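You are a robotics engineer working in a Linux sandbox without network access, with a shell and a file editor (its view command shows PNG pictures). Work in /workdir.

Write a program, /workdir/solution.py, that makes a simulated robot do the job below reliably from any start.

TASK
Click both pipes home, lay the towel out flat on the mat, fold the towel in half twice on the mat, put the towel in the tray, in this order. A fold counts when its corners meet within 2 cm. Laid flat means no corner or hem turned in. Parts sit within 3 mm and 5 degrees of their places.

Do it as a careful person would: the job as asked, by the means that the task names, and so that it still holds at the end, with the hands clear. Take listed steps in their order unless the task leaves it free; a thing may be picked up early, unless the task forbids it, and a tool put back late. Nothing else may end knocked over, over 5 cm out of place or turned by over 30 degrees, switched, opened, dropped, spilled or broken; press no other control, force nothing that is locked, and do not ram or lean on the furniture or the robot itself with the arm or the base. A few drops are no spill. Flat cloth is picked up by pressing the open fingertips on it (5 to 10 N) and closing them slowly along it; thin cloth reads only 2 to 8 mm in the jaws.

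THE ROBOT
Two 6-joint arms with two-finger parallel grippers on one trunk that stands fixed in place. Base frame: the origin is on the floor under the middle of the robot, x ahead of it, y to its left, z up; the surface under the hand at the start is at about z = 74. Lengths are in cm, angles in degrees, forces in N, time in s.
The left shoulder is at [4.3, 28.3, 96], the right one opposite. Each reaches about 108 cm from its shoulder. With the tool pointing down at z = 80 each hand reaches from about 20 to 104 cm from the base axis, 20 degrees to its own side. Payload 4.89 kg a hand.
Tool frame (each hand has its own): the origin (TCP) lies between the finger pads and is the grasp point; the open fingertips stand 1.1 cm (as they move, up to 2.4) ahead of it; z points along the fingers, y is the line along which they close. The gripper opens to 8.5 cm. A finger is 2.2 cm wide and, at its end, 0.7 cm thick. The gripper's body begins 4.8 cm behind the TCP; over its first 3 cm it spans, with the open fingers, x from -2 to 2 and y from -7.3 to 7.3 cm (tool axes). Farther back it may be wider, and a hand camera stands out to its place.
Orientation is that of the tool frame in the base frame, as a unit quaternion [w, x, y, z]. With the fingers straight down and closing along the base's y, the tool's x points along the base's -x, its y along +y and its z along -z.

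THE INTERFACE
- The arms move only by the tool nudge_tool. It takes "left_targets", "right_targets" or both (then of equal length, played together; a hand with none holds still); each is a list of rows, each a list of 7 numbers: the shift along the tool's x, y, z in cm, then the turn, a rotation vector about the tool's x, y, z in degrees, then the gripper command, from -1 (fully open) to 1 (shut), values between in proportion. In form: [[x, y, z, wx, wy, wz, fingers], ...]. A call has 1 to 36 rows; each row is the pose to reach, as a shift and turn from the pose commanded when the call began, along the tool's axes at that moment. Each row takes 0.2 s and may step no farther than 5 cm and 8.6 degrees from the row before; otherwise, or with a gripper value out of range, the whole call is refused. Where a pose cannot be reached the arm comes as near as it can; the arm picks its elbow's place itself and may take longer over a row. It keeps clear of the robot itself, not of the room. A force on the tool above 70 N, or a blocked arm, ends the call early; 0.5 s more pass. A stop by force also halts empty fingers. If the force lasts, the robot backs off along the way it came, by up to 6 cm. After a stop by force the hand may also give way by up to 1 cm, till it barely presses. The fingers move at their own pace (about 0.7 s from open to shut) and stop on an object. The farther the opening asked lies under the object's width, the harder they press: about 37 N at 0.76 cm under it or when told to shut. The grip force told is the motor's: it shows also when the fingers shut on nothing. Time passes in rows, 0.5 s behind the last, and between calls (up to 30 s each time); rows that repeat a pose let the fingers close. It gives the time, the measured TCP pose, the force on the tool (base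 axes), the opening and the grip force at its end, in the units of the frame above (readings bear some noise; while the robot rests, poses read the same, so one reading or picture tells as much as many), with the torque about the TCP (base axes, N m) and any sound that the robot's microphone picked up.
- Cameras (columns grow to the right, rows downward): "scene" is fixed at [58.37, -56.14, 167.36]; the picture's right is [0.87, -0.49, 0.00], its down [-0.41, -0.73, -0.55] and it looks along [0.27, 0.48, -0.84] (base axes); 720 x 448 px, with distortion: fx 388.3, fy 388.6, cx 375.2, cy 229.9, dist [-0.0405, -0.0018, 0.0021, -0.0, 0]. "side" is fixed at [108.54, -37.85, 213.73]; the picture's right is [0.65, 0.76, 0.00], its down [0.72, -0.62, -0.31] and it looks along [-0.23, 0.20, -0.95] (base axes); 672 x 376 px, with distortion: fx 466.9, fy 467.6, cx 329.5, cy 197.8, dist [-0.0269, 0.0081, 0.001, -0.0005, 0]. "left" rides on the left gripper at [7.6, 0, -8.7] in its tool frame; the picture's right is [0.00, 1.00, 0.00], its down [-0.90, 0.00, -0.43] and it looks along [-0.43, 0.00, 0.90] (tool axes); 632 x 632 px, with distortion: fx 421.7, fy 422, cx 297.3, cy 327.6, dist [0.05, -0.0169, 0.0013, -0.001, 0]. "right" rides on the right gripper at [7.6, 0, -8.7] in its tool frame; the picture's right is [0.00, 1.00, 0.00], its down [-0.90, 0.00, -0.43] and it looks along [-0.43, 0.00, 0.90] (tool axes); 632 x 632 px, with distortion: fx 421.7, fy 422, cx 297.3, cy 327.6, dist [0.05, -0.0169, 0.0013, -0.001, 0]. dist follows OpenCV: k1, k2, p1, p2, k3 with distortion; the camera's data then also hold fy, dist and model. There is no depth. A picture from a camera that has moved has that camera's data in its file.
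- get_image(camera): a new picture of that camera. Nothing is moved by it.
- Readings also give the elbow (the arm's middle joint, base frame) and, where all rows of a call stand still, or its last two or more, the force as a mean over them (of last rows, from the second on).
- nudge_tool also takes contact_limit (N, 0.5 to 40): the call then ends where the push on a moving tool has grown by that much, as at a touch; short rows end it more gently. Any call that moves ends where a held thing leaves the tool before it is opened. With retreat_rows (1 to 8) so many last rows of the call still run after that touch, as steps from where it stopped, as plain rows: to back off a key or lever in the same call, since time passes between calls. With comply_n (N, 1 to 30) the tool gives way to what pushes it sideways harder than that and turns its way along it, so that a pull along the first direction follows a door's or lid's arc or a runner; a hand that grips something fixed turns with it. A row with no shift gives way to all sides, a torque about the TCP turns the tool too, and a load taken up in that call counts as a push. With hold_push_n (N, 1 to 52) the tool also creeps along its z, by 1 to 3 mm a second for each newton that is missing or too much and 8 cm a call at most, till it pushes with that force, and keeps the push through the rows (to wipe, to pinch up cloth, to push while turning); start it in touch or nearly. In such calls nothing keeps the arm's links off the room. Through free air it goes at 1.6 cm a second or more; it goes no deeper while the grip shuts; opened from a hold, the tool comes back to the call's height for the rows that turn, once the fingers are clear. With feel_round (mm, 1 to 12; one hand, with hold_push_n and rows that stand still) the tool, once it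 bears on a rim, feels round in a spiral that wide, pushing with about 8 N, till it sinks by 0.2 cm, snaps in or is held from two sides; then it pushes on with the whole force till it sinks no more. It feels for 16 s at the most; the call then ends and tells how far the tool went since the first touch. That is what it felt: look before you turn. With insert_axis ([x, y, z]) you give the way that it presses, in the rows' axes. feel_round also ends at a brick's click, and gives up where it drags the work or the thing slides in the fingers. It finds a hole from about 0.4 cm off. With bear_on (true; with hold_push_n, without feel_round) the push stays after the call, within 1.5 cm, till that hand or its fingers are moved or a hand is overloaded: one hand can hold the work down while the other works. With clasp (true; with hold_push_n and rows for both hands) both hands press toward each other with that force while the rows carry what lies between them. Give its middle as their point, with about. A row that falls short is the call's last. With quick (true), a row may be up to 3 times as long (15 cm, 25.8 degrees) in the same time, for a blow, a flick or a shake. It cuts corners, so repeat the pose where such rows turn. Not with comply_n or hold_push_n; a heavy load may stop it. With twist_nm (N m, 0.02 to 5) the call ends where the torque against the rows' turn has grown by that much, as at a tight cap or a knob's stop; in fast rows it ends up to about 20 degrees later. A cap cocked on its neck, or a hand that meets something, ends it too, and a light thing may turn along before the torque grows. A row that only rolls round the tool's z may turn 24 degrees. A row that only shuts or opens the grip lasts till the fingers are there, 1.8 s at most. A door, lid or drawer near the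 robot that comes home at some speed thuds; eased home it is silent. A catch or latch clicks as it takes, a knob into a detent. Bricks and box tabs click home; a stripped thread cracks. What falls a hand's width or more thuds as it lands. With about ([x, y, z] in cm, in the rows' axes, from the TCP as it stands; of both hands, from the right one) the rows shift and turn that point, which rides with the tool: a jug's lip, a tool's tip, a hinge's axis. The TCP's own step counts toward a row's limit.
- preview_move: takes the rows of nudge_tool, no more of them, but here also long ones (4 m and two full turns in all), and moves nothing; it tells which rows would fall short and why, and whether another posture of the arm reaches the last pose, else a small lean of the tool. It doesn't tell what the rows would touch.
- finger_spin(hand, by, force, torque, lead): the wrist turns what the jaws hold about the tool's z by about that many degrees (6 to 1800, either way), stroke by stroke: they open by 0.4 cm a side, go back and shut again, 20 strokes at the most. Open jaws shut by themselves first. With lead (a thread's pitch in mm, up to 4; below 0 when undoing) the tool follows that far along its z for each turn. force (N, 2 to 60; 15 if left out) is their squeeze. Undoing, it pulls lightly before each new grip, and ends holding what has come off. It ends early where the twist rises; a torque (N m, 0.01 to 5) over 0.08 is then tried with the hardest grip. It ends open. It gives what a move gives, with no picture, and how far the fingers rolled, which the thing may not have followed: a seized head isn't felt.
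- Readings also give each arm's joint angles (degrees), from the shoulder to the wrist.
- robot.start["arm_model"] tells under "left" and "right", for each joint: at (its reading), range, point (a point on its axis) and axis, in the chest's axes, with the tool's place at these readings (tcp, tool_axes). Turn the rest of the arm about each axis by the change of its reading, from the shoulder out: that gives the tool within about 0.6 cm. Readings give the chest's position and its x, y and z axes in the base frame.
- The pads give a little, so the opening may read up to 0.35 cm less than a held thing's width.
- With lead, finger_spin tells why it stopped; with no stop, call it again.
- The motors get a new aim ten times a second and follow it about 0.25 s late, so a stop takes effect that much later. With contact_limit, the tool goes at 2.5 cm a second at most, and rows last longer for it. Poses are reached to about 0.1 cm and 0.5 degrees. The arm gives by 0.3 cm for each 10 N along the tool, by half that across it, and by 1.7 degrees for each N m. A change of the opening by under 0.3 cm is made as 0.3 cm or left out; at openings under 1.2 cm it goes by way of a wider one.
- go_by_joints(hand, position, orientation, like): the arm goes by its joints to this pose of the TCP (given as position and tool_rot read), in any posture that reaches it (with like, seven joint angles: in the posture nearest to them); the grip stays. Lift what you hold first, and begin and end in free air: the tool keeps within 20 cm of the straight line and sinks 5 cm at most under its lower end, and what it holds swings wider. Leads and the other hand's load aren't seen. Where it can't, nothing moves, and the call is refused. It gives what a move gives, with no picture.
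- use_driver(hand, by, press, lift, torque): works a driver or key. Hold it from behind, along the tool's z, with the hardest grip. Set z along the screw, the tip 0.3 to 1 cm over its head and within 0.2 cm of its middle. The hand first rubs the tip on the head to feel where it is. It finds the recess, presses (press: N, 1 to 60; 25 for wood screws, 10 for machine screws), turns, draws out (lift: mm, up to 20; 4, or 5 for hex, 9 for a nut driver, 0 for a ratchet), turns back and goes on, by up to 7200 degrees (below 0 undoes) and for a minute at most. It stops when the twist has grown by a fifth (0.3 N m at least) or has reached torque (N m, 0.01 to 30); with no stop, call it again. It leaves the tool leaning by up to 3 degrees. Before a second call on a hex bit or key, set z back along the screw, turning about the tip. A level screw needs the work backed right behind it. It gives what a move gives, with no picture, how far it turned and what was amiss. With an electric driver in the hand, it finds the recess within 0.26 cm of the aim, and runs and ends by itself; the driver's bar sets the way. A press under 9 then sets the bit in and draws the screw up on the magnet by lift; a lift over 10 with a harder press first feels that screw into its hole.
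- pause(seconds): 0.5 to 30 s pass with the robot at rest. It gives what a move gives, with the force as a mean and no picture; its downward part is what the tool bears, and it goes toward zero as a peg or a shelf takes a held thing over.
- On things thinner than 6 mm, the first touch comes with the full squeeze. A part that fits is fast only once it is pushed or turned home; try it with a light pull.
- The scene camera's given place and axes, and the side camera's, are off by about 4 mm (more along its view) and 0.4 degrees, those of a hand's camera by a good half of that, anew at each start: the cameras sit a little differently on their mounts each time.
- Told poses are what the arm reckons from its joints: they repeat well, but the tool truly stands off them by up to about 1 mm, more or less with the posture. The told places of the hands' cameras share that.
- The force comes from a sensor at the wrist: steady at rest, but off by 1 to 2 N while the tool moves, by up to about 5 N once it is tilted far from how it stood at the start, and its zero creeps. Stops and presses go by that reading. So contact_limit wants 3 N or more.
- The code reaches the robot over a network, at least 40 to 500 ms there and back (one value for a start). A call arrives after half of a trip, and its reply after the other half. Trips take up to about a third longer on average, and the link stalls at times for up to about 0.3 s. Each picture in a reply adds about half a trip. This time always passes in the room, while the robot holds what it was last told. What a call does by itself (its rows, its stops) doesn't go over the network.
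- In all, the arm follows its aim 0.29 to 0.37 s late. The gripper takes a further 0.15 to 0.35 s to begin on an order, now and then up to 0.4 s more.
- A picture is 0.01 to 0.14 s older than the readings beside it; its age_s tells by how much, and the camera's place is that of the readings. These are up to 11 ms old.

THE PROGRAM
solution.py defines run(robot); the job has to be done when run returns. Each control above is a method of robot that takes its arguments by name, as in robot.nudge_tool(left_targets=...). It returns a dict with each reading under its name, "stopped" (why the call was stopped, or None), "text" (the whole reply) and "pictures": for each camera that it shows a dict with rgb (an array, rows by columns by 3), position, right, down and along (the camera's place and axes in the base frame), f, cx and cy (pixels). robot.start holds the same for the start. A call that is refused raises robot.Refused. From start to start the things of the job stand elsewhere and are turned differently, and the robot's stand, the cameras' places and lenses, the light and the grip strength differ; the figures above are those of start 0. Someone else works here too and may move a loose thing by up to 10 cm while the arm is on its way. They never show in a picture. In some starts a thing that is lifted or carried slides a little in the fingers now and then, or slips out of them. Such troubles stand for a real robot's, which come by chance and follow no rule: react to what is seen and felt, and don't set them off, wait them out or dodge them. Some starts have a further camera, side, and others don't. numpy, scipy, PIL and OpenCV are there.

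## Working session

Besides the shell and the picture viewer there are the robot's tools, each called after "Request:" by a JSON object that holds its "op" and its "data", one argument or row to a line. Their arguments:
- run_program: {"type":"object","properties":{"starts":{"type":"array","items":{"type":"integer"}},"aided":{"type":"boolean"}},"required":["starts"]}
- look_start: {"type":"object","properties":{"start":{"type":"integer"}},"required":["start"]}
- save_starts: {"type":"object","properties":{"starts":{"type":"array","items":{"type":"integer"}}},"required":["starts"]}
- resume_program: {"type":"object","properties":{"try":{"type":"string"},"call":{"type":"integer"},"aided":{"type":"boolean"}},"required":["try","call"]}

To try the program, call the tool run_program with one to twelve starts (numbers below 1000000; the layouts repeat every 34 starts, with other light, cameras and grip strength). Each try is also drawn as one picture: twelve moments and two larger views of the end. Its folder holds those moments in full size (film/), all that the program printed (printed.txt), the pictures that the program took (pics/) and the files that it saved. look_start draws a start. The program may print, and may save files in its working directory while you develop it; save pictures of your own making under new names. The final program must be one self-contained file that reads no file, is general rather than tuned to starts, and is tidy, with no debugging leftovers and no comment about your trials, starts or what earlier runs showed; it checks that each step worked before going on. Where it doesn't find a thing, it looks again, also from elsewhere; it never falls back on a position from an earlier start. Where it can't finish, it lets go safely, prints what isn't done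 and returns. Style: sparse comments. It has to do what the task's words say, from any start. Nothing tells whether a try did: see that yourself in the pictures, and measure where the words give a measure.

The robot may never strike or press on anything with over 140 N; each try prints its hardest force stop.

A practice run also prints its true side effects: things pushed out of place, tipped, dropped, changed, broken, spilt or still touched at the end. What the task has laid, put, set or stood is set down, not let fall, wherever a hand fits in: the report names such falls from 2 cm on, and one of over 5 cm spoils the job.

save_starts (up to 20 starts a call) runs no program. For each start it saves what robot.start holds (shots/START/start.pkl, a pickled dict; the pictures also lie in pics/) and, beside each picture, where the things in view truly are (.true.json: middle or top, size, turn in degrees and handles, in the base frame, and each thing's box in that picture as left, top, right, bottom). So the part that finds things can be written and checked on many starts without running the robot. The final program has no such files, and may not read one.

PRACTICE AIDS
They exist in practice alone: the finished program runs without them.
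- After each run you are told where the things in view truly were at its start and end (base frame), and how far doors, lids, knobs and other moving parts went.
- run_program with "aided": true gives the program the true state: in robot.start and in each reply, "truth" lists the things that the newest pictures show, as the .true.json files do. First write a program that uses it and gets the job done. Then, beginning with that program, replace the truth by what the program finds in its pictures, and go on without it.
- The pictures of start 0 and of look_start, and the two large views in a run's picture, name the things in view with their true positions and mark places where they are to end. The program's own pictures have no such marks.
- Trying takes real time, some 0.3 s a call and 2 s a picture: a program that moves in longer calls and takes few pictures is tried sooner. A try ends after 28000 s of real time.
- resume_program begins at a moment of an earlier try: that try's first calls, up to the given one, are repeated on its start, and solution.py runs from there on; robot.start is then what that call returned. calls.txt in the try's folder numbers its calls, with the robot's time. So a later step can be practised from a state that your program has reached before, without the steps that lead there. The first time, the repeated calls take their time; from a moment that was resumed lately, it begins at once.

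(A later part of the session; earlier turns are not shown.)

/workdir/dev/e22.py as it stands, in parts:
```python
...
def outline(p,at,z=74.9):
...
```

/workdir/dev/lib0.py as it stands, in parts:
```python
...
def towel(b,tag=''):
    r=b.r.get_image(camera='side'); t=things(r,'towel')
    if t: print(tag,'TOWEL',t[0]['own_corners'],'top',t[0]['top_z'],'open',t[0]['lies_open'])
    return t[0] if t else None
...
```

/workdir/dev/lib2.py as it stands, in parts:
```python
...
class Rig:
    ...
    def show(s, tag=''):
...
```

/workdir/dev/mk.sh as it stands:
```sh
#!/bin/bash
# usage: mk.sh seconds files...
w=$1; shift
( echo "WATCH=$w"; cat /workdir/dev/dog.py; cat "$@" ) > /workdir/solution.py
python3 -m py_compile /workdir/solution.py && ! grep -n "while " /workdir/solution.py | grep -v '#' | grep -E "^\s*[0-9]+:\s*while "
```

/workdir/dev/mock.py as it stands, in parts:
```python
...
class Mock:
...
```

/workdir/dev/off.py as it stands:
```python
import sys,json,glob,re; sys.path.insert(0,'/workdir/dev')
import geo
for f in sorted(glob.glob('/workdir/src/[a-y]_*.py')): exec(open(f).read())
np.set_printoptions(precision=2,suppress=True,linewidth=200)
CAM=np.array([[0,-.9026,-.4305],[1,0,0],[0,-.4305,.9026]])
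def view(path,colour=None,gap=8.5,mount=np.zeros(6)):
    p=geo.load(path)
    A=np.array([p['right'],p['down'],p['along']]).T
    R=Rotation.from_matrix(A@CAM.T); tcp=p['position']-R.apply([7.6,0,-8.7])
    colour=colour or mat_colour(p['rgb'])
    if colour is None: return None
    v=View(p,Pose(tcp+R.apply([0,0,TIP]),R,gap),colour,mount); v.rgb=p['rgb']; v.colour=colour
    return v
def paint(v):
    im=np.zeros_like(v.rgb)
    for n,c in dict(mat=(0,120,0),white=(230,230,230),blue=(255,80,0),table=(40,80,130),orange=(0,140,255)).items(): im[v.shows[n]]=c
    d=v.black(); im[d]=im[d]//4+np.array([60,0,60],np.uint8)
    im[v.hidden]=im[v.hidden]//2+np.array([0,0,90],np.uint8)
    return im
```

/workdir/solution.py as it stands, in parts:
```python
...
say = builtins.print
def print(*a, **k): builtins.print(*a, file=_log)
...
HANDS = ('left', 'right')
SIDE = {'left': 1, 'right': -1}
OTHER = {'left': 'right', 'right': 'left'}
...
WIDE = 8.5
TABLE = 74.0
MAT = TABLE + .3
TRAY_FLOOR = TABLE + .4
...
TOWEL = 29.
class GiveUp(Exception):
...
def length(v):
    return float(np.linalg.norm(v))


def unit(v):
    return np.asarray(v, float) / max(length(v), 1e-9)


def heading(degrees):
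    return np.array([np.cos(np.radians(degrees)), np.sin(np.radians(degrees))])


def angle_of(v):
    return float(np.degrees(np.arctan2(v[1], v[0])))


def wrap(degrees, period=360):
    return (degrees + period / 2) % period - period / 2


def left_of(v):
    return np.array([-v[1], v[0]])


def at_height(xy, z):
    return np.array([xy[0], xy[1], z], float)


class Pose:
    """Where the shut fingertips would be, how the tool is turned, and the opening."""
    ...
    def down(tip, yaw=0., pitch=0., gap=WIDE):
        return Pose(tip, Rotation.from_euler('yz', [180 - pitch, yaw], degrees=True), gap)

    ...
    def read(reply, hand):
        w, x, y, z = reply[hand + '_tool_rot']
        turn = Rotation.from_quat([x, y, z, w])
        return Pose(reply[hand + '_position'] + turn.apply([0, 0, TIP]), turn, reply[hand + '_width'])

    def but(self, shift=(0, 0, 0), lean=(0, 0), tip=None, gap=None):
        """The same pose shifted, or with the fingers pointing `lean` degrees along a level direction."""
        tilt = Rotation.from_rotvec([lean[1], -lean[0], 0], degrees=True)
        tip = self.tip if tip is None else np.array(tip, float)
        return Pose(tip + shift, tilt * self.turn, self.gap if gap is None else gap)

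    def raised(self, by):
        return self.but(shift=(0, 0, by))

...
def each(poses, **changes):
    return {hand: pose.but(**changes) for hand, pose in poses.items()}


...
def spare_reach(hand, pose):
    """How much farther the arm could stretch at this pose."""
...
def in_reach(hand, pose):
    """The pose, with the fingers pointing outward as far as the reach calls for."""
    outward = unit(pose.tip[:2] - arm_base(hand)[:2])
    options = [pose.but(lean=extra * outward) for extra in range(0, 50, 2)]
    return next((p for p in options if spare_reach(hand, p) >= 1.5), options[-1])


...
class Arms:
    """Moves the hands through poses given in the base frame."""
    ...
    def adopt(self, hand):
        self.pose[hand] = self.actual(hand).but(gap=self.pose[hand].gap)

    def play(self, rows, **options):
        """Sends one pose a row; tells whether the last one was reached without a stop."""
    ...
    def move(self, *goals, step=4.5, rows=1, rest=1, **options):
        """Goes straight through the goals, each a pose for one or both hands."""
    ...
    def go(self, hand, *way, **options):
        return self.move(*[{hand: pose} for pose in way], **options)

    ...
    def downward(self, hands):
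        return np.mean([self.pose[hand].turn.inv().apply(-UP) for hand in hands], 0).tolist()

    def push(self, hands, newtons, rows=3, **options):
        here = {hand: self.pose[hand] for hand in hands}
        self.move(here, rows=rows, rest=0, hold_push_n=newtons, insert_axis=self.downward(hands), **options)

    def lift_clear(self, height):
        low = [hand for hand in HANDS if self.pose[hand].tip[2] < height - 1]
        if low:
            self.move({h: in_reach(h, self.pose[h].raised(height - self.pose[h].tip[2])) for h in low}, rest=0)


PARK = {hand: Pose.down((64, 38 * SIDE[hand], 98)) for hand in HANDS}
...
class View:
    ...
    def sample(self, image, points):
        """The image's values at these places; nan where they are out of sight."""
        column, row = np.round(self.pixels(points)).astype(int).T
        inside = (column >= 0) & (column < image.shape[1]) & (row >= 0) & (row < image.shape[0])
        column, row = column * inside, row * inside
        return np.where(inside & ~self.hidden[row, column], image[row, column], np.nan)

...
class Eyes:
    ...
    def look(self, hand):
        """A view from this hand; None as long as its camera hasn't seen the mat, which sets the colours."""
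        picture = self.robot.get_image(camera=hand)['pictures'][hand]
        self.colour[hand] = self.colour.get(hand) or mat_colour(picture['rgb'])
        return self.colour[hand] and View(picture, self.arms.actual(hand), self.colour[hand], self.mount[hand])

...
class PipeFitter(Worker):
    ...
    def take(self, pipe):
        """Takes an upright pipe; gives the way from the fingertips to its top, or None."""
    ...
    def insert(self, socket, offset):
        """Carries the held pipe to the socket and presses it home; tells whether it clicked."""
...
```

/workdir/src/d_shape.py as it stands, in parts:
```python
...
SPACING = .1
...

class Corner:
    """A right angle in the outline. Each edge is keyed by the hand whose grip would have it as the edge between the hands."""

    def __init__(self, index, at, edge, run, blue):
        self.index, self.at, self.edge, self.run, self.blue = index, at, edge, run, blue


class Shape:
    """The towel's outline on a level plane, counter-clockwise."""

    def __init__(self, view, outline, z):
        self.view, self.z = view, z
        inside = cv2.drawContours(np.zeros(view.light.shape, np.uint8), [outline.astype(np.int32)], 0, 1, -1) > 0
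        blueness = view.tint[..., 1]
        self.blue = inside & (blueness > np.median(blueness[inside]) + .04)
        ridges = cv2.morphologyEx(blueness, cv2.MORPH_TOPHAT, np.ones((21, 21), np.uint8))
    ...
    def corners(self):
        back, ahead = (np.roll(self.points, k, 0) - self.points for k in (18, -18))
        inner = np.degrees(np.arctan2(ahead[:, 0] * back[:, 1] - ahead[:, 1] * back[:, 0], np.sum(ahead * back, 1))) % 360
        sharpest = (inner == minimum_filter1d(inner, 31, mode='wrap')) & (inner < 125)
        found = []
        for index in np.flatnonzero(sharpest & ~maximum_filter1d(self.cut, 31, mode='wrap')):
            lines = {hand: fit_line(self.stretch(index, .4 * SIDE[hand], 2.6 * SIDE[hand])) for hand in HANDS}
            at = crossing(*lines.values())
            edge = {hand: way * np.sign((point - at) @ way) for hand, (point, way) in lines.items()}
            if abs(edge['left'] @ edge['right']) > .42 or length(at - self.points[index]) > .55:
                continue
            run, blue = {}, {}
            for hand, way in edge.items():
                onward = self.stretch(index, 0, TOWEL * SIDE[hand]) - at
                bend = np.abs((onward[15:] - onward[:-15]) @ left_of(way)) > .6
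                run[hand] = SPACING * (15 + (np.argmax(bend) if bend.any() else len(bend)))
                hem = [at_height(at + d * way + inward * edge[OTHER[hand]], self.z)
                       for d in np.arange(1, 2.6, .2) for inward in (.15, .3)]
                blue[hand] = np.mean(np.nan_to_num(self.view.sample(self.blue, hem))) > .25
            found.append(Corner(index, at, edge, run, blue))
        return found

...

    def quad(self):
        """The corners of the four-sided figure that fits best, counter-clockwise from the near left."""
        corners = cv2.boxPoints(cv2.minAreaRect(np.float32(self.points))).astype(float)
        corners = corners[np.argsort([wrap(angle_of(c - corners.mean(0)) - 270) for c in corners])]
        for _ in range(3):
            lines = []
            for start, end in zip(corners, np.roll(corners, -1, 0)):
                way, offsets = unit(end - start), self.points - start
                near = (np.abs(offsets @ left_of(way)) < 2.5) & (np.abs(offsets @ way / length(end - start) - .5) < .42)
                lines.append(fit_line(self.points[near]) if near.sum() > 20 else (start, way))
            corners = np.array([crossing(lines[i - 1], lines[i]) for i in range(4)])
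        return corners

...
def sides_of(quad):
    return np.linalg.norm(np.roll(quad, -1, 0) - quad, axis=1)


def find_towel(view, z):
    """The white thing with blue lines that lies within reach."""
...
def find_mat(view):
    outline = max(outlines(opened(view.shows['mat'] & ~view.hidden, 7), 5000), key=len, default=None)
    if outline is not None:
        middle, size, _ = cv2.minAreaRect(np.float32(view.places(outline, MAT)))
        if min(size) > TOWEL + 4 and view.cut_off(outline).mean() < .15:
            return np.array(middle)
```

```bash
cd /workdir && python3 - <<'EOF'
s=open('src/d_shape.py').read()
a=s.index("class Corner"); b=s.index("class Shape")
s=s[:a]+'''class Corner:
    """A right angle in the outline. edge[hand] leads to the corner that the other hand would take."""

    def __init__(self, index, at, edge):
        self.index, self.at, self.edge = index, at, edge
        self.run, self.blue, self.doubt = {}, {}, 0.


'''+s[b:]
a=s.index("            run, blue = {}, {}"); b=s.index("    def quad(self)")
s=s[:a]+'''            found.append(self.describe(Corner(index, at, edge)))
        return found

    def blue_share(self, corner, hand, alongs, inwards):
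        places = [at_height(corner.at + a * corner.edge[hand] + i * corner.edge[OTHER[hand]], self.z)
                  for a in alongs for i in inwards]
        return float(np.mean(np.nan_to_num(self.view.sample(self.blue, places))))

    def describe(self, corner):
        for hand, way in corner.edge.items():
            onward = self.stretch(corner.index, 0, TOWEL * SIDE[hand])
            bend = np.abs((onward[15:] - onward[:-15]) @ left_of(way)) > .6
            corner.run[hand] = SPACING * (15 + (np.argmax(bend) if bend.any() else len(bend)))
            corner.blue[hand] = self.blue_share(corner, hand, np.arange(1, 2.6, .2), (.15, .3)) > .25
        patch = np.arange(1, 2.5, .15)
        corner.doubt = 25 * abs(corner.edge['left'] @ corner.edge['right']) + 30 * self.blue_share(corner, 'left', patch, patch)
        return corner

    def neighbours(self):
        """Pairs of corners that seem to share a hem, the likeliest first."""
        corners, ranked = self.corners(), []
        for left in corners:
            for right in corners:
                hem = (right.index - left.index) % len(self.points) * SPACING
                if length(left.at - right.at) < 9 or hem > 1.25 * TOWEL:
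                    continue
                ways = np.diff(self.stretch(left.index, 1, hem - 1)[::10], axis=0)
                winding = sum(max(abs(wrap(angle_of(b) - angle_of(a))) - 8, 0) for a, b in zip(ways, ways[1:]))
                shown = sum(min(run, 6) for c in (left, right) for run in c.run.values())
                rank = (min(hem, 2 * TOWEL - hem) + shown - winding / 15 - left.doubt - right.doubt
                        - 12 * (left.blue['left'] != right.blue['right']))
                print('   pair', left.at.round(1), right.at.round(1), 'hem', round(hem), 'wind', round(winding), 'doubt', round(left.doubt), round(right.doubt), 'rank', round(rank))
                ranked.append((rank, {'left': left, 'right': right}))
        return [pair for _, pair in sorted(ranked, key=lambda item: -item[0])]

'''+s[b:]
open('src/d_shape.py','w').write(s)
EOF
cat > /tmp/t.py <<'EOF'
exec(open('/workdir/dev/off.py').read())
for s in (16,28):
    v=view(f'shots/{s}/pics/000_left.png')
    sh=find_towel(v,74.2); sh.neighbours()
EOF
python3 /tmp/t.py | grep pair
cat > src/e_towel.py <<'EOF'


# ---------------------------------------------------------------- towel

def pair(middle, z, angle, span, pitch=(0, 0), lean=0., gap=0.):
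    """Two hands on a line square to `angle`, closing along `angle`, their fingers pointing `lean` degrees that way."""
    poses = {}
    for hand, inward in zip(HANDS, pitch):
        tip = at_height(middle + SIDE[hand] * heading(angle + 90) * span / 2, z)
        poses[hand] = Pose.down(tip, angle - 90 * SIDE[hand], inward, gap).but(lean=lean * heading(angle))
    return poses


def reachable(poses):
    return {hand: in_reach(hand, pose) for hand, pose in poses.items()}


class Folder(Worker):
    CORNER_GAP, FROM_HEM, FROM_SIDE = 2.7, 1.7, 2.0

    def __init__(self, arms, eyes):
        super().__init__(arms, eyes)
        self.mat = None
        self.shape = None

    # ---- looking

    def look_over(self, place, height=108, z=MAT + .2):
        arms = self.arms
        arms.lift_clear(84)
        arms.move({'left': in_reach('left', Pose.down(at_height(place - (4.5, 0), height))), 'right': PARK['right']}, rest=2)
        view = self.eyes.look('left')
        if view and self.mat is None:
            self.mat = find_mat(view)
        return view and find_towel(view, z)

    def survey(self):
        """Finds the mat and the whole outline of the towel."""
        first = np.array([79., 0.]) if self.mat is None else self.mat
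        for offset in ((0, 0), (0, 30), (0, -25), (-12, 15), (10, 15), (0, 50)):
            shape = self.look_over(first + offset)
            for _ in range(2):
                if shape and not (shape.whole and length(shape.middle - self.arms.pose['left'].tip[:2]) < 14):
                    shape = self.look_over(shape.middle + (2, 0), 104, MAT)
            if shape and self.mat is not None:
                self.shape = shape
                return shape
        raise GiveUp('the towel or the mat is not in sight')

    def measure(self, long, short, slack):
        """The towel's corners if it lies as a rectangle of this size, else None."""
        quad = self.shape.quad()
        sides, strays = sides_of(quad), self.shape.strays(quad)
        print('measure', np.round(quad, 1).tolist(), 'sides', np.round(sides, 1), 'diag', round(length(quad[0] - quad[2]), 1),
              round(length(quad[1] - quad[3]), 1), 'strays', np.round(strays, 1), 'area', round(self.shape.area))
        wanted = np.array([long, short] * 2 if sides[0] > sides[1] else [short, long] * 2)
        return quad if np.abs(sides - wanted).max() < slack and max(strays) < slack else None

    # ---- handling cloth

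    def holds(self, hands=HANDS):
        return all(self.arms.width(hand) > .08 for hand in hands)

    def press(self, poses, newtons, **options):
        arms = self.arms
        arms.move(each(poses, shift=(0, 0, 5)), each(poses, shift=(0, 0, 1.8)), rest=0)
        for _ in range(2):
            arms.move(each(poses, shift=(0, 0, -1)), step=.5, rest=0, contact_limit=4)
            if all(arms.pose[hand].tip[2] < pose.tip[2] + 1 for hand, pose in poses.items()):
                break
        arms.push(poses, newtons, **options)

    def pinch(self, poses, newtons, drift=np.zeros(3)):
        """Presses the open fingertips on the cloth and shuts them; `drift` is the hand's shift for each cm of closing."""
        arms = self.arms
        self.press(poses, newtons)
        gap = max(pose.gap for pose in poses.values())
        gaps = [*np.arange(gap - .35, 1.25, -.35), 0, 0, 0]
        rows = {hand: [arms.pose[hand].but(gap=g, shift=drift * (gap - max(g, .6))) for g in gaps] for hand in poses}
        arms.play(rows, hold_push_n=newtons, insert_axis=arms.downward(poses))
        arms.move({hand: arms.pose[hand].raised(1.6) for hand in poses}, step=.8)
        for hand in poses:
            arms.adopt(hand)
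        arms.show('pinched')
        return self.holds(poses)

    def let_go(self, gap=2.6):
        """Opens the jaws and draws the fingers out along their length."""
        arms = self.arms
        arms.move(each(arms.pose, gap=gap), rest=1)
        out = {hand: pose.but(shift=-4.5 * pose.along) for hand, pose in arms.pose.items()}
        arms.move(out, each(out, shift=(0, 0, 5)), step=2.5, rest=0)

    def carry(self, *way, **options):
        self.arms.move(*[reachable(poses) for poses in way], **options)
        self.arms.show('carried')
        return self.holds()

    def drag_down(self, start, travel, angle, span, pitch, leg, floor, lean):
        """Lowers the hanging cloth so that its hem touches first and is drawn out flat behind the hands."""
        course = ((0, leg + .3, 25), (.43, leg - 1.3, 25), (.67, .62 * leg, 28), (.86, 3.6, .85 * lean), (1, 1.4, lean))
        return self.carry(*[pair(start - share * travel * heading(angle), floor + rise, angle, span, pitch, slant)
                            for share, rise, slant in course], step=2.2)

    # ---- laying out

    def corner_pose(self, hand, corner):
        hem, side = corner.edge[hand], corner.edge[OTHER[hand]]
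        tip = at_height(corner.at + self.FROM_HEM * side + self.FROM_SIDE * hem, TABLE + .2)
        options = [Pose.down(tip, angle_of(side), pitch, self.CORNER_GAP) for pitch in range(22, 42, 3)]
        usable = [p for p in options if spare_reach(hand, p.raised(6)) > 1.5 and abs(angle_of(side)) < 135]
        return usable[0] if usable else None

    def sight_corner(self, hand, corner):
        """Hovers over the corner and finds it again from close by."""
        for _ in range(3):
            pose = self.corner_pose(hand, corner)
            if pose is None:
                return None
            side = corner.edge[OTHER[hand]]
            hover = in_reach(hand, pose.but(shift=at_height(4 * side, 9), gap=WIDE, lean=-12 * side))
            self.arms.go(hand, hover)
            shape = find_towel(self.eyes.look(hand), TABLE + .3)
            alike = [c for c in (shape.corners() if shape else []) if c.edge[hand] @ corner.edge[hand] > .6]
            seen = min(alike, key=lambda c: length(c.at - corner.at), default=None)
            print(' corner', hand, corner.at.round(1), seen and (seen.at.round(1), round(angle_of(seen.edge[OTHER[hand]])), seen.run))
            if seen is None or length(seen.at - corner.at) > 5:
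                return None
            moved, corner = length(seen.at - corner.at), seen
            if moved < 1.5:
                break
        return corner

    def take_corner(self, hand, corner):
        for _ in range(2):
            corner = corner and self.sight_corner(hand, corner)
            pose = corner and self.corner_pose(hand, corner)
            if not pose:
                return False
            if self.pinch({hand: pose}, 7):
                return True
        return False

    def open_pleat(self, hand, corner):
        """Holds the corner down while the other hand draws the hem tight."""
        arms, other = self.arms, OTHER[hand]
        hem, side = corner.edge[hand], corner.edge[other]
        spot = corner.at + 1.3 * side + hem
        held = arms.pose[other]
        out = lambda distance: in_reach(other, held.but(tip=at_height(spot + distance * hem, TABLE + 4)))
        self.press({hand: in_reach(hand, Pose.down(at_height(spot, TABLE + .1), angle_of(side), 0, 0))}, 7, bear_on=True)
        arms.go(other, held.raised(2.5), out(TOWEL - 9.5), step=2, rest=0)
        arms.go(other, out(TOWEL - 2), step=.5, rest=0, contact_limit=3)
        arms.show('taut')
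        arms.go(other, arms.pose[other].but(shift=at_height(-2 * hem, -1.5)), rest=0)
        arms.go(hand, arms.pose[hand].raised(3), step=1.5, rest=0)

    def hang(self, x, z, pitch, span):
        return {hand: Pose.down((self.mat[0] + x, self.mat[1] + SIDE[hand] * span / 2, z), 0, pitch, 0) for hand in HANDS}

    def spread(self, corners):
        """Takes the towel by two neighbouring corners and draws it out on the mat."""
        arms = self.arms
        first, second = sorted(HANDS, key=lambda hand: -min(corners[hand].run[hand], 7) + .1 * SIDE[hand])
        arms.move({second: PARK[second], first: arms.pose[first].but(tip=at_height(
            corners[first].at + (-6, 12 * SIDE[first]), 94))}, rest=0)
        if not self.take_corner(first, corners[first]):
            return False
        corner = corners[second]
        if corner.run[second] < 5.5:
            corner = self.sight_corner(second, corner)
            if corner:
                self.open_pleat(second, corner)
        if not self.take_corner(second, corner):
            return False
        top = MAT + TOWEL + 2.7
        span = TOWEL - 2 * self.FROM_SIDE - self.CORNER_GAP - 2
        if not self.carry(each(arms.pose, shift=(0, -2, 13)), self.hang(1, top, 30, span), step=3):
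            return False
        arms.move(reachable(self.hang(1, top, 30, span + 7)), step=.25, rest=0, contact_limit=3)
        span = length(arms.pose['left'].tip - arms.pose['right'].tip) - .8
        print('span', round(span, 1))
        if not (self.carry(self.hang(18, top - 1, 35, span), step=3, rest=3) and self.carry(
                self.hang(15, top - 6, 30, span), self.hang(-5, MAT + 8.7, 25, span), self.hang(-10, MAT + 2.2, 25, span),
                self.hang(-11.5, MAT + 1.1, 25, span), step=2.5, rest=0)):
            return False
        arms.move(self.hang(-12, MAT + .2, 25, span - .6), step=.5, rest=0, contact_limit=3)
        arms.push(HANDS, 5)
        rows = {hand: [arms.pose[hand].but(gap=gap, shift=(0, SIDE[hand] * gap * .55, 0))
                       for gap in (1.3, 1.3, 1.65, 2, 2.35, 2.7, 3.05, 3.4)] for hand in HANDS}
        arms.play(rows, hold_push_n=5, insert_axis=arms.downward(HANDS))
        arms.move(each(arms.pose, shift=(0, 0, 2)), step=.7, rest=0)
        return True

    def stretch(self, quad, index):
        """Presses two opposite corners and draws them apart till the diagonal has its length."""
        ends = dict(zip(HANDS, sorted(quad[[index, index + 2]], key=lambda c: -c[1])))
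        way = unit(ends['left'] - ends['right'])
        pull = float(np.clip((TOWEL * 2 ** .5 + .9 - length(ends['left'] - ends['right'])) / 2, .5, 1.6))
        poses = reachable({hand: Pose.down(at_height(end - SIDE[hand] * 1.7 * way, MAT + .1), wrap(angle_of(way) + 90, 180), 0, 0)
                           for hand, end in ends.items()})
        self.arms.move(reachable(each(poses, shift=(0, 0, 12))), rest=0)
        self.press(poses, 4)
        apart = {hand: pose.but(shift=at_height(SIDE[hand] * pull * way, 0)) for hand, pose in self.arms.pose.items()}
        self.arms.move(apart, step=.25, hold_push_n=4, insert_axis=self.arms.downward(HANDS))
        self.arms.show('stretched')
        self.arms.move(each(self.arms.pose, shift=(0, 0, 2)), step=.7, rest=0)

    def smooth(self):
        """Squares up a towel that lies open; gives its corners once it is flat."""
        for tries_left in (2, 1, 0):
            quad = self.measure(TOWEL, TOWEL, 2.5)
            if quad is None:
                return None
            diagonals = [length(quad[i] - quad[i + 2]) for i in (0, 1)]
            if not tries_left or (abs(diagonals[0] - diagonals[1]) < .7 and self.shape.strays(quad)[0] < .9):
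                break
            self.stretch(quad, int(np.argmin(diagonals)))
            self.survey()
        return self.measure(TOWEL, TOWEL, 1.4)

    def lay_out(self):
        for attempt in range(4):
            self.survey()
            quad = self.smooth()
            if quad is not None:
                return quad
            pairs = [p for p in self.shape.neighbours() if all(self.corner_pose(hand, p[hand]) for hand in HANDS)]
            if not pairs or not self.spread(pairs[0]):
                return None
        return None

    # ---- folding

    def fold(self, middle, angle, span, gap, newtons, pitch, lay_angle):
        """Pinches the middle line with both hands, lifts it till both halves hang and lays them down together."""
        arms = self.arms
        poses = pair(middle, MAT + .1, angle, span, pitch, 0, gap)
        arms.move(pair(middle, 88, angle, span + 8, (10, 10), 0, gap), rest=0)
        if not self.pinch(poses, newtons):
            return False
        span = length(arms.pose['left'].tip - arms.pose['right'].tip)
        leg = TOWEL / 2 - gap / 2
        start, top = self.mat + 11.5 * heading(lay_angle), MAT + leg + 3
        turning = [pair(middle + share * (start - middle), top, angle + share * (lay_angle - angle), span, pitch, 25 * share)
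                   for share in (0, .5, 1)]
        if not (self.carry(*turning, step=2.2, rest=2)
                and self.drag_down(start, 21, lay_angle, span, pitch, leg, MAT, 45)):
            return False
        self.let_go(1.5 if gap < 5 else 2.6)
        return True

    def fold_once(self, quad):
        left, right = (quad[0] + quad[3]) / 2, (quad[1] + quad[2]) / 2
        if not self.fold((left + right) / 2, angle_of(left - right) - 90, length(left - right) - 4, 4, 7, (0, 0), -45):
            return None
        self.survey()
        return self.measure(TOWEL, TOWEL / 2, 1.8)

    def fold_again(self, quad):
        ends = np.roll(quad, -int(np.argmin(sides_of(quad)[:2])), 0)
        angle = wrap(angle_of(ends[2] + ends[3] - ends[0] - ends[1]), 180)
        width = (length(ends[0] - ends[1]) + length(ends[2] - ends[3])) / 2
        if not self.fold(quad.mean(0), angle, width - 4.5, 6, 10, (20, 5), 0):
            return None
        self.survey()
        return self.measure(TOWEL / 2, TOWEL / 2, 2)

    def stow(self, quad, basin, basin_angle):
        """Takes the folded towel by its fold and lays it in the tray."""
        arms = self.arms
        spine, angle = (quad[0] + quad[1]) / 2, angle_of(quad[0] - quad[1]) - 90
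        span, gap, way = length(quad[0] - quad[1]) - 5, 3.2, heading(angle)
        poses = pair(spine + .6 * way, MAT + .1, angle, span, (15, 10), 6, gap)
        arms.move(each(pair(spine, 88, angle, span + 8, (15, 10), 6, gap)), rest=0)
        if not self.pinch(poses, 5, at_height(way / 2, 0)):
            return False
        leg, pitch = TOWEL / 2 - 2.2, (25, 0)
        top, start = TABLE + leg + 6, basin + 8.5 * heading(basin_angle)
        if not (self.carry(each(arms.pose, shift=at_height(3 * way, 4)), pair(spine + 11 * way, MAT + leg + 1.5, angle, span, (15, 10), 15),
                           pair(spine + 11 * way, top, angle, span, (15, 10), 20), pair(start, top, basin_angle, span, pitch, 25), step=2.3, rest=3)
                and self.drag_down(start, 14.5, basin_angle, span, pitch, leg - .5, TRAY_FLOOR + .2, 32)):
            return False
        self.let_go()
        return True
EOF
cat > dev/r_towel.py <<'EOF'
def run(robot):
    arms = Arms(robot); eyes = Eyes(robot, arms)
    arms.lift_clear(100)
    arms.go('right', Pose.down((74, -22, 104))); eyes.look('right')
    f = Folder(arms, eyes)
    q = f.lay_out()
    if q is not None: q = f.fold_once(q)
    if q is not None: q = f.fold_again(q)
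    if q is not None:
        f.stow(q, np.array([73.1, -32.8]), 0)
        arms.move({'left': PARK['left'], 'right': Pose.down((70, -33, 98))}); eyes.look('right')
    say('done', q is not None)
EOF
cat > dev/b.sh <<'EOF'
#!/bin/bash
cd /workdir; dev/mk.sh ${2:-2400} src/[a-y]_*.py dev/hook.py $1
EOF
chmod +x dev/b.sh; dev/b.sh dev/r_towel.py
cat > /tmp/mk.py <<'EOF'
import sys; sys.path.insert(0,'/workdir/dev')
from mock import *
os.chdir('/tmp'); g=runpy.run_path('/workdir/solution.py')
R='/workdir/runs/'
seq=[R+'003_start0/pics/000_right.png',R+'023_start0/pics/052_left.png']
H='/workdir/shots/16/pics/000_left.png'
G=g['run'].__globals__
m=Mock(lambda s,c:s.pic); m.thick=.2; m.pic=seq[0]
arms=G['Arms'](m); eyes=G['Eyes'](m,arms); eyes.look('right'); f=G['Folder'](arms,eyes)
mv=arms.move
def chk(*goals,**k):
    for goal in goals:
        for h,p in goal.items():
            if G['spare_reach'](h,p)<1: print('REACH',h,p.tip.round(1),round(G['spare_reach'](h,p),1))
    return mv(*goals,**k)
arms.move=chk
G['View'].fingers=lambda self: np.zeros(self.light.shape,bool)
m.pic=seq[1]; f.survey(); q=f.smooth(); print(q is not None, m.r['clock'])
m.pic=H; f.survey(); pairs=f.shape.neighbours(); print(f.spread(pairs[0]), m.r['clock'])
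m.pic=R+'023_start0/pics/073_left.png'; q=f.fold_once(q); print(m.r['clock'])
m.pic=R+'024_start2/pics/091_left.png'; q=f.fold_again(q); print(m.r['clock'])
print(f.stow(q,np.array([73.1,-32.8]),0), m.r['clock'])
EOF
python3 /tmp/mk.py
```

```text
   pair [79.8 20.9] [80.6 44.9] hem 30 wind 218 doubt 4 23 rank 11
   pair [79.8 20.9] [74.2 43. ] hem 36 wind 279 doubt 4 8 rank 0
   pair [80.6 44.9] [66.2 36.4] hem 19 wind 154 doubt 23 1 rank 7
   pair [74.2 43. ] [66.2 36.4] hem 12 wind 74 doubt 8 1 rank 17
   pair [66.2 36.4] [79.8 20.9] hem 24 wind 110 doubt 1 4 rank 33
   pair [80.  20.7] [80.7 44.5] hem 30 wind 278 doubt 2 27 rank 4
   pair [80.  20.7] [74.6 42.5] hem 36 wind 337 doubt 2 8 rank -2
   pair [80.7 44.5] [66.7 36.1] hem 18 wind 153 doubt 27 2 rank 1
   pair [74.6 42.5] [80.  20.7] hem 36 wind 261 doubt 8 2 rank 3
   pair [74.6 42.5] [66.7 36.1] hem 12 wind 73 doubt 8 2 rank 16
   pair [66.7 36.1] [80.  20.7] hem 24 wind 121 doubt 2 2 rank 34
True 31.1Traceback (most recent call last):
  File "/tmp/mk.py", line 19, in <module>
    m.pic=H; f.survey(); pairs=f.shape.neighbours(); print(f.spread(pairs[0]), m.r['clock'])
                                                                    ~~~~~^^^
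IndexError: list index out of range
```

```bash
cd /workdir; ls; wc -l src/*.py dev/*; cat src/a_motion.py
```

```text
__pycache__
dev
pics
runs
shots
solution.py
src
start0
    205 src/a_motion.py
    207 src/b_vision.py
    126 src/c_pipes.py
    141 src/d_shape.py
    285 src/e_towel.py
      2 dev/b.sh
      4 dev/crop.py
      8 dev/dog.py
     15 dev/e1.py
     18 dev/e10.py
     19 dev/e11.py
     21 dev/e12.py
     21 dev/e13.py
     17 dev/e14.py
     26 dev/e15.py
     27 dev/e16.py
     29 dev/e17.py
     35 dev/e18.py
     19 dev/e19.py
     24 dev/e2.py
     75 dev/e20.py
     20 dev/e21.py
     59 dev/e22.py
     13 dev/e3.py
     23 dev/e4.py
     16 dev/e5.py
     17 dev/e6.py
     12 dev/e7.py
     21 dev/e8.py
     14 dev/e9.py
     27 dev/geo.py
     34 dev/hook.py
      2 dev/last.sh
    104 dev/lib0.py
    198 dev/lib1.py
    187 dev/lib2.py
   1342 dev/m.png
   3749 dev/m2.png
      5 dev/mk.sh
     29 dev/mock.py
     17 dev/mont.py
     19 dev/off.py
      5 dev/r_pipes.py
     12 dev/r_towel.py
     15 dev/summ.py
      4 dev/which.py
   7268 total
"""Click two pipes into a tray, lay out a towel, fold it twice and put it in the tray. Lengths in cm."""
import cv2
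import numpy as np
from scipy.ndimage import gaussian_filter1d, maximum_filter1d, minimum_filter1d
from scipy.optimize import least_squares
from scipy.spatial.transform import Rotation

HANDS = ('left', 'right')
SIDE = {'left': 1, 'right': -1}
OTHER = {'left': 'right', 'right': 'left'}
UP = np.array([0., 0., 1.])
TIP = 2.4
WIDE = 8.5

TABLE = 74.0
MAT = TABLE + .3
TRAY_FLOOR = TABLE + .4
PIPE_RADIUS, PIPE_BORE, PIPE_LENGTH, PIPE_TOP = 1.1, .85, 4., TABLE + 4.6
SOCKET_RADIUS, SOCKET_TOP, SOCKET_SPACING = 1.4, TABLE + 2.1, 10.
SOCKETS_TO_BASIN = 13.9
TOWEL = 29.


class GiveUp(Exception):
    pass


# ---------------------------------------------------------------- geometry

def length(v):
    return float(np.linalg.norm(v))


def unit(v):
    return np.asarray(v, float) / max(length(v), 1e-9)


def heading(degrees):
    return np.array([np.cos(np.radians(degrees)), np.sin(np.radians(degrees))])


def angle_of(v):
    return float(np.degrees(np.arctan2(v[1], v[0])))


def wrap(degrees, period=360):
    return (degrees + period / 2) % period - period / 2


def left_of(v):
    return np.array([-v[1], v[0]])


def at_height(xy, z):
    return np.array([xy[0], xy[1], z], float)


class Pose:
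    """Where the shut fingertips would be, how the tool is turned, and the opening."""

    def __init__(self, tip, turn, gap):
        self.tip, self.turn, self.gap = np.array(tip, float), turn, float(gap)

    @staticmethod
    def down(tip, yaw=0., pitch=0., gap=WIDE):
        return Pose(tip, Rotation.from_euler('yz', [180 - pitch, yaw], degrees=True), gap)

    @staticmethod
    def read(reply, hand):
        w, x, y, z = reply[hand + '_tool_rot']
        turn = Rotation.from_quat([x, y, z, w])
        return Pose(reply[hand + '_position'] + turn.apply([0, 0, TIP]), turn, reply[hand + '_width'])

    def but(self, shift=(0, 0, 0), lean=(0, 0), tip=None, gap=None):
        """The same pose shifted, or with the fingers pointing `lean` degrees along a level direction."""
        tilt = Rotation.from_rotvec([lean[1], -lean[0], 0], degrees=True)
        tip = self.tip if tip is None else np.array(tip, float)
        return Pose(tip + shift, tilt * self.turn, self.gap if gap is None else gap)

    def raised(self, by):
        return self.but(shift=(0, 0, by))

    def towards(self, other, share):
        turn = Rotation.from_rotvec((other.turn * self.turn.inv()).as_rotvec() * share) * self.turn
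        return Pose(self.tip + (other.tip - self.tip) * share, turn, self.gap + (other.gap - self.gap) * share)

    @property
    def along(self):
        return self.turn.apply([0, 0, 1])

    @property
    def tcp(self):
        return self.tip - TIP * self.along


def each(poses, **changes):
    return {hand: pose.but(**changes) for hand, pose in poses.items()}


def arm_base(hand):
    return np.array([6., 42. * SIDE[hand], 96.])


def spare_reach(hand, pose):
    """How much farther the arm could stretch at this pose."""
    wrist = pose.tcp - 24.2 * pose.along - arm_base(hand)
    offset = 13.4 * SIDE[hand]
    swing = np.degrees(np.arcsin(np.clip(offset / length(wrist[:2]), -1, 1)))
    across = np.cross(UP, at_height(heading(angle_of(wrist) + swing), 0))
    return 81.7 - length(wrist + offset * across - 10 * unit(np.cross(pose.along, across)))


def in_reach(hand, pose):
    """The pose, with the fingers pointing outward as far as the reach calls for."""
    outward = unit(pose.tip[:2] - arm_base(hand)[:2])
    options = [pose.but(lean=extra * outward) for extra in range(0, 50, 2)]
    return next((p for p in options if spare_reach(hand, p) >= 1.5), options[-1])


# ---------------------------------------------------------------- arms

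class Arms:
    """Moves the hands through poses given in the base frame."""

    def __init__(self, robot):
        self.robot, self.reply = robot, robot.start
        self.pose = {hand: self.actual(hand) for hand in HANDS}
        self.clicks = 0

    def actual(self, hand):
        return Pose.read(self.reply, hand)

    def width(self, hand):
        return self.reply[hand + '_width']

    def force(self, hand):
        return np.array(self.reply.get(hand + '_mean force', self.reply[hand + '_wrist_force']))

    def adopt(self, hand):
        self.pose[hand] = self.actual(hand).but(gap=self.pose[hand].gap)

    def play(self, rows, **options):
        """Sends one pose a row; tells whether the last one was reached without a stop."""
        for first in range(0, len(next(iter(rows.values()))), 36):
            part = {hand: poses[first:first + 36] for hand, poses in rows.items()}
            targets = {}
            for hand, poses in part.items():
                origin, back = self.pose[hand].tcp, self.pose[hand].turn.inv()
                targets[hand + '_targets'] = [
                    [*back.apply(p.tcp - origin).tolist(), *(back * p.turn).as_rotvec(degrees=True).tolist(),
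                     float(np.clip(1 - 2 * p.gap / WIDE, -1, 1))] for p in poses]
            self.reply = self.robot.nudge_tool(**targets, **options)
            self.clicks += any(word in str(self.reply.get('heard')) for word in ('snap', 'click'))
            arrived = not self.reply['stopped']
            for hand, poses in part.items():
                self.pose[hand] = poses[-1]
                miss = length(self.actual(hand).tip - poses[-1].tip)
                twist = np.degrees((self.actual(hand).turn * poses[-1].turn.inv()).magnitude())
                if 'hold_push_n' not in options and (miss > 1.5 or twist > 6):
                    arrived = False
                if not arrived or miss > .25 or 'hold_push_n' in options:
                    self.adopt(hand)
            if not arrived:
                return False
        return True

    def move(self, *goals, step=4.5, rows=1, rest=1, **options):
        """Goes straight through the goals, each a pose for one or both hands."""
        last = {hand: self.pose[hand] for hand in goals[0]}
        path = {hand: [] for hand in last}
        for goal in goals:
            count = rows
            for hand, pose in goal.items():
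                turn = np.degrees((pose.turn * last[hand].turn.inv()).magnitude())
                count = max(count, length(pose.tip - last[hand].tip) / step, turn / 7.5)
            count = int(np.ceil(count - 1e-6))
            for hand, pose in goal.items():
                path[hand] += [last[hand].towards(pose, (i + 1) / count) for i in range(count)]
            last = goal
        return self.play({hand: poses + poses[-1:] * rest for hand, poses in path.items()}, **options)

    def go(self, hand, *way, **options):
        return self.move(*[{hand: pose} for pose in way], **options)

    def settle(self, hand, *way, **options):
        """Goes there and takes out what is left of the error."""
        self.go(hand, *way, **options)
        if length(self.actual(hand).tip - way[-1].tip) > .08:
            self.adopt(hand)
            self.go(hand, way[-1])

    def downward(self, hands):
        return np.mean([self.pose[hand].turn.inv().apply(-UP) for hand in hands], 0).tolist()

    def push(self, hands, newtons, rows=3, **options):
        here = {hand: self.pose[hand] for hand in hands}
        self.move(here, rows=rows, rest=0, hold_push_n=newtons, insert_axis=self.downward(hands), **options)

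    def lift_clear(self, height):
        low = [hand for hand in HANDS if self.pose[hand].tip[2] < height - 1]
        if low:
            self.move({h: in_reach(h, self.pose[h].raised(height - self.pose[h].tip[2])) for h in low}, rest=0)


PARK = {hand: Pose.down((64, 38 * SIDE[hand], 98)) for hand in HANDS}
```

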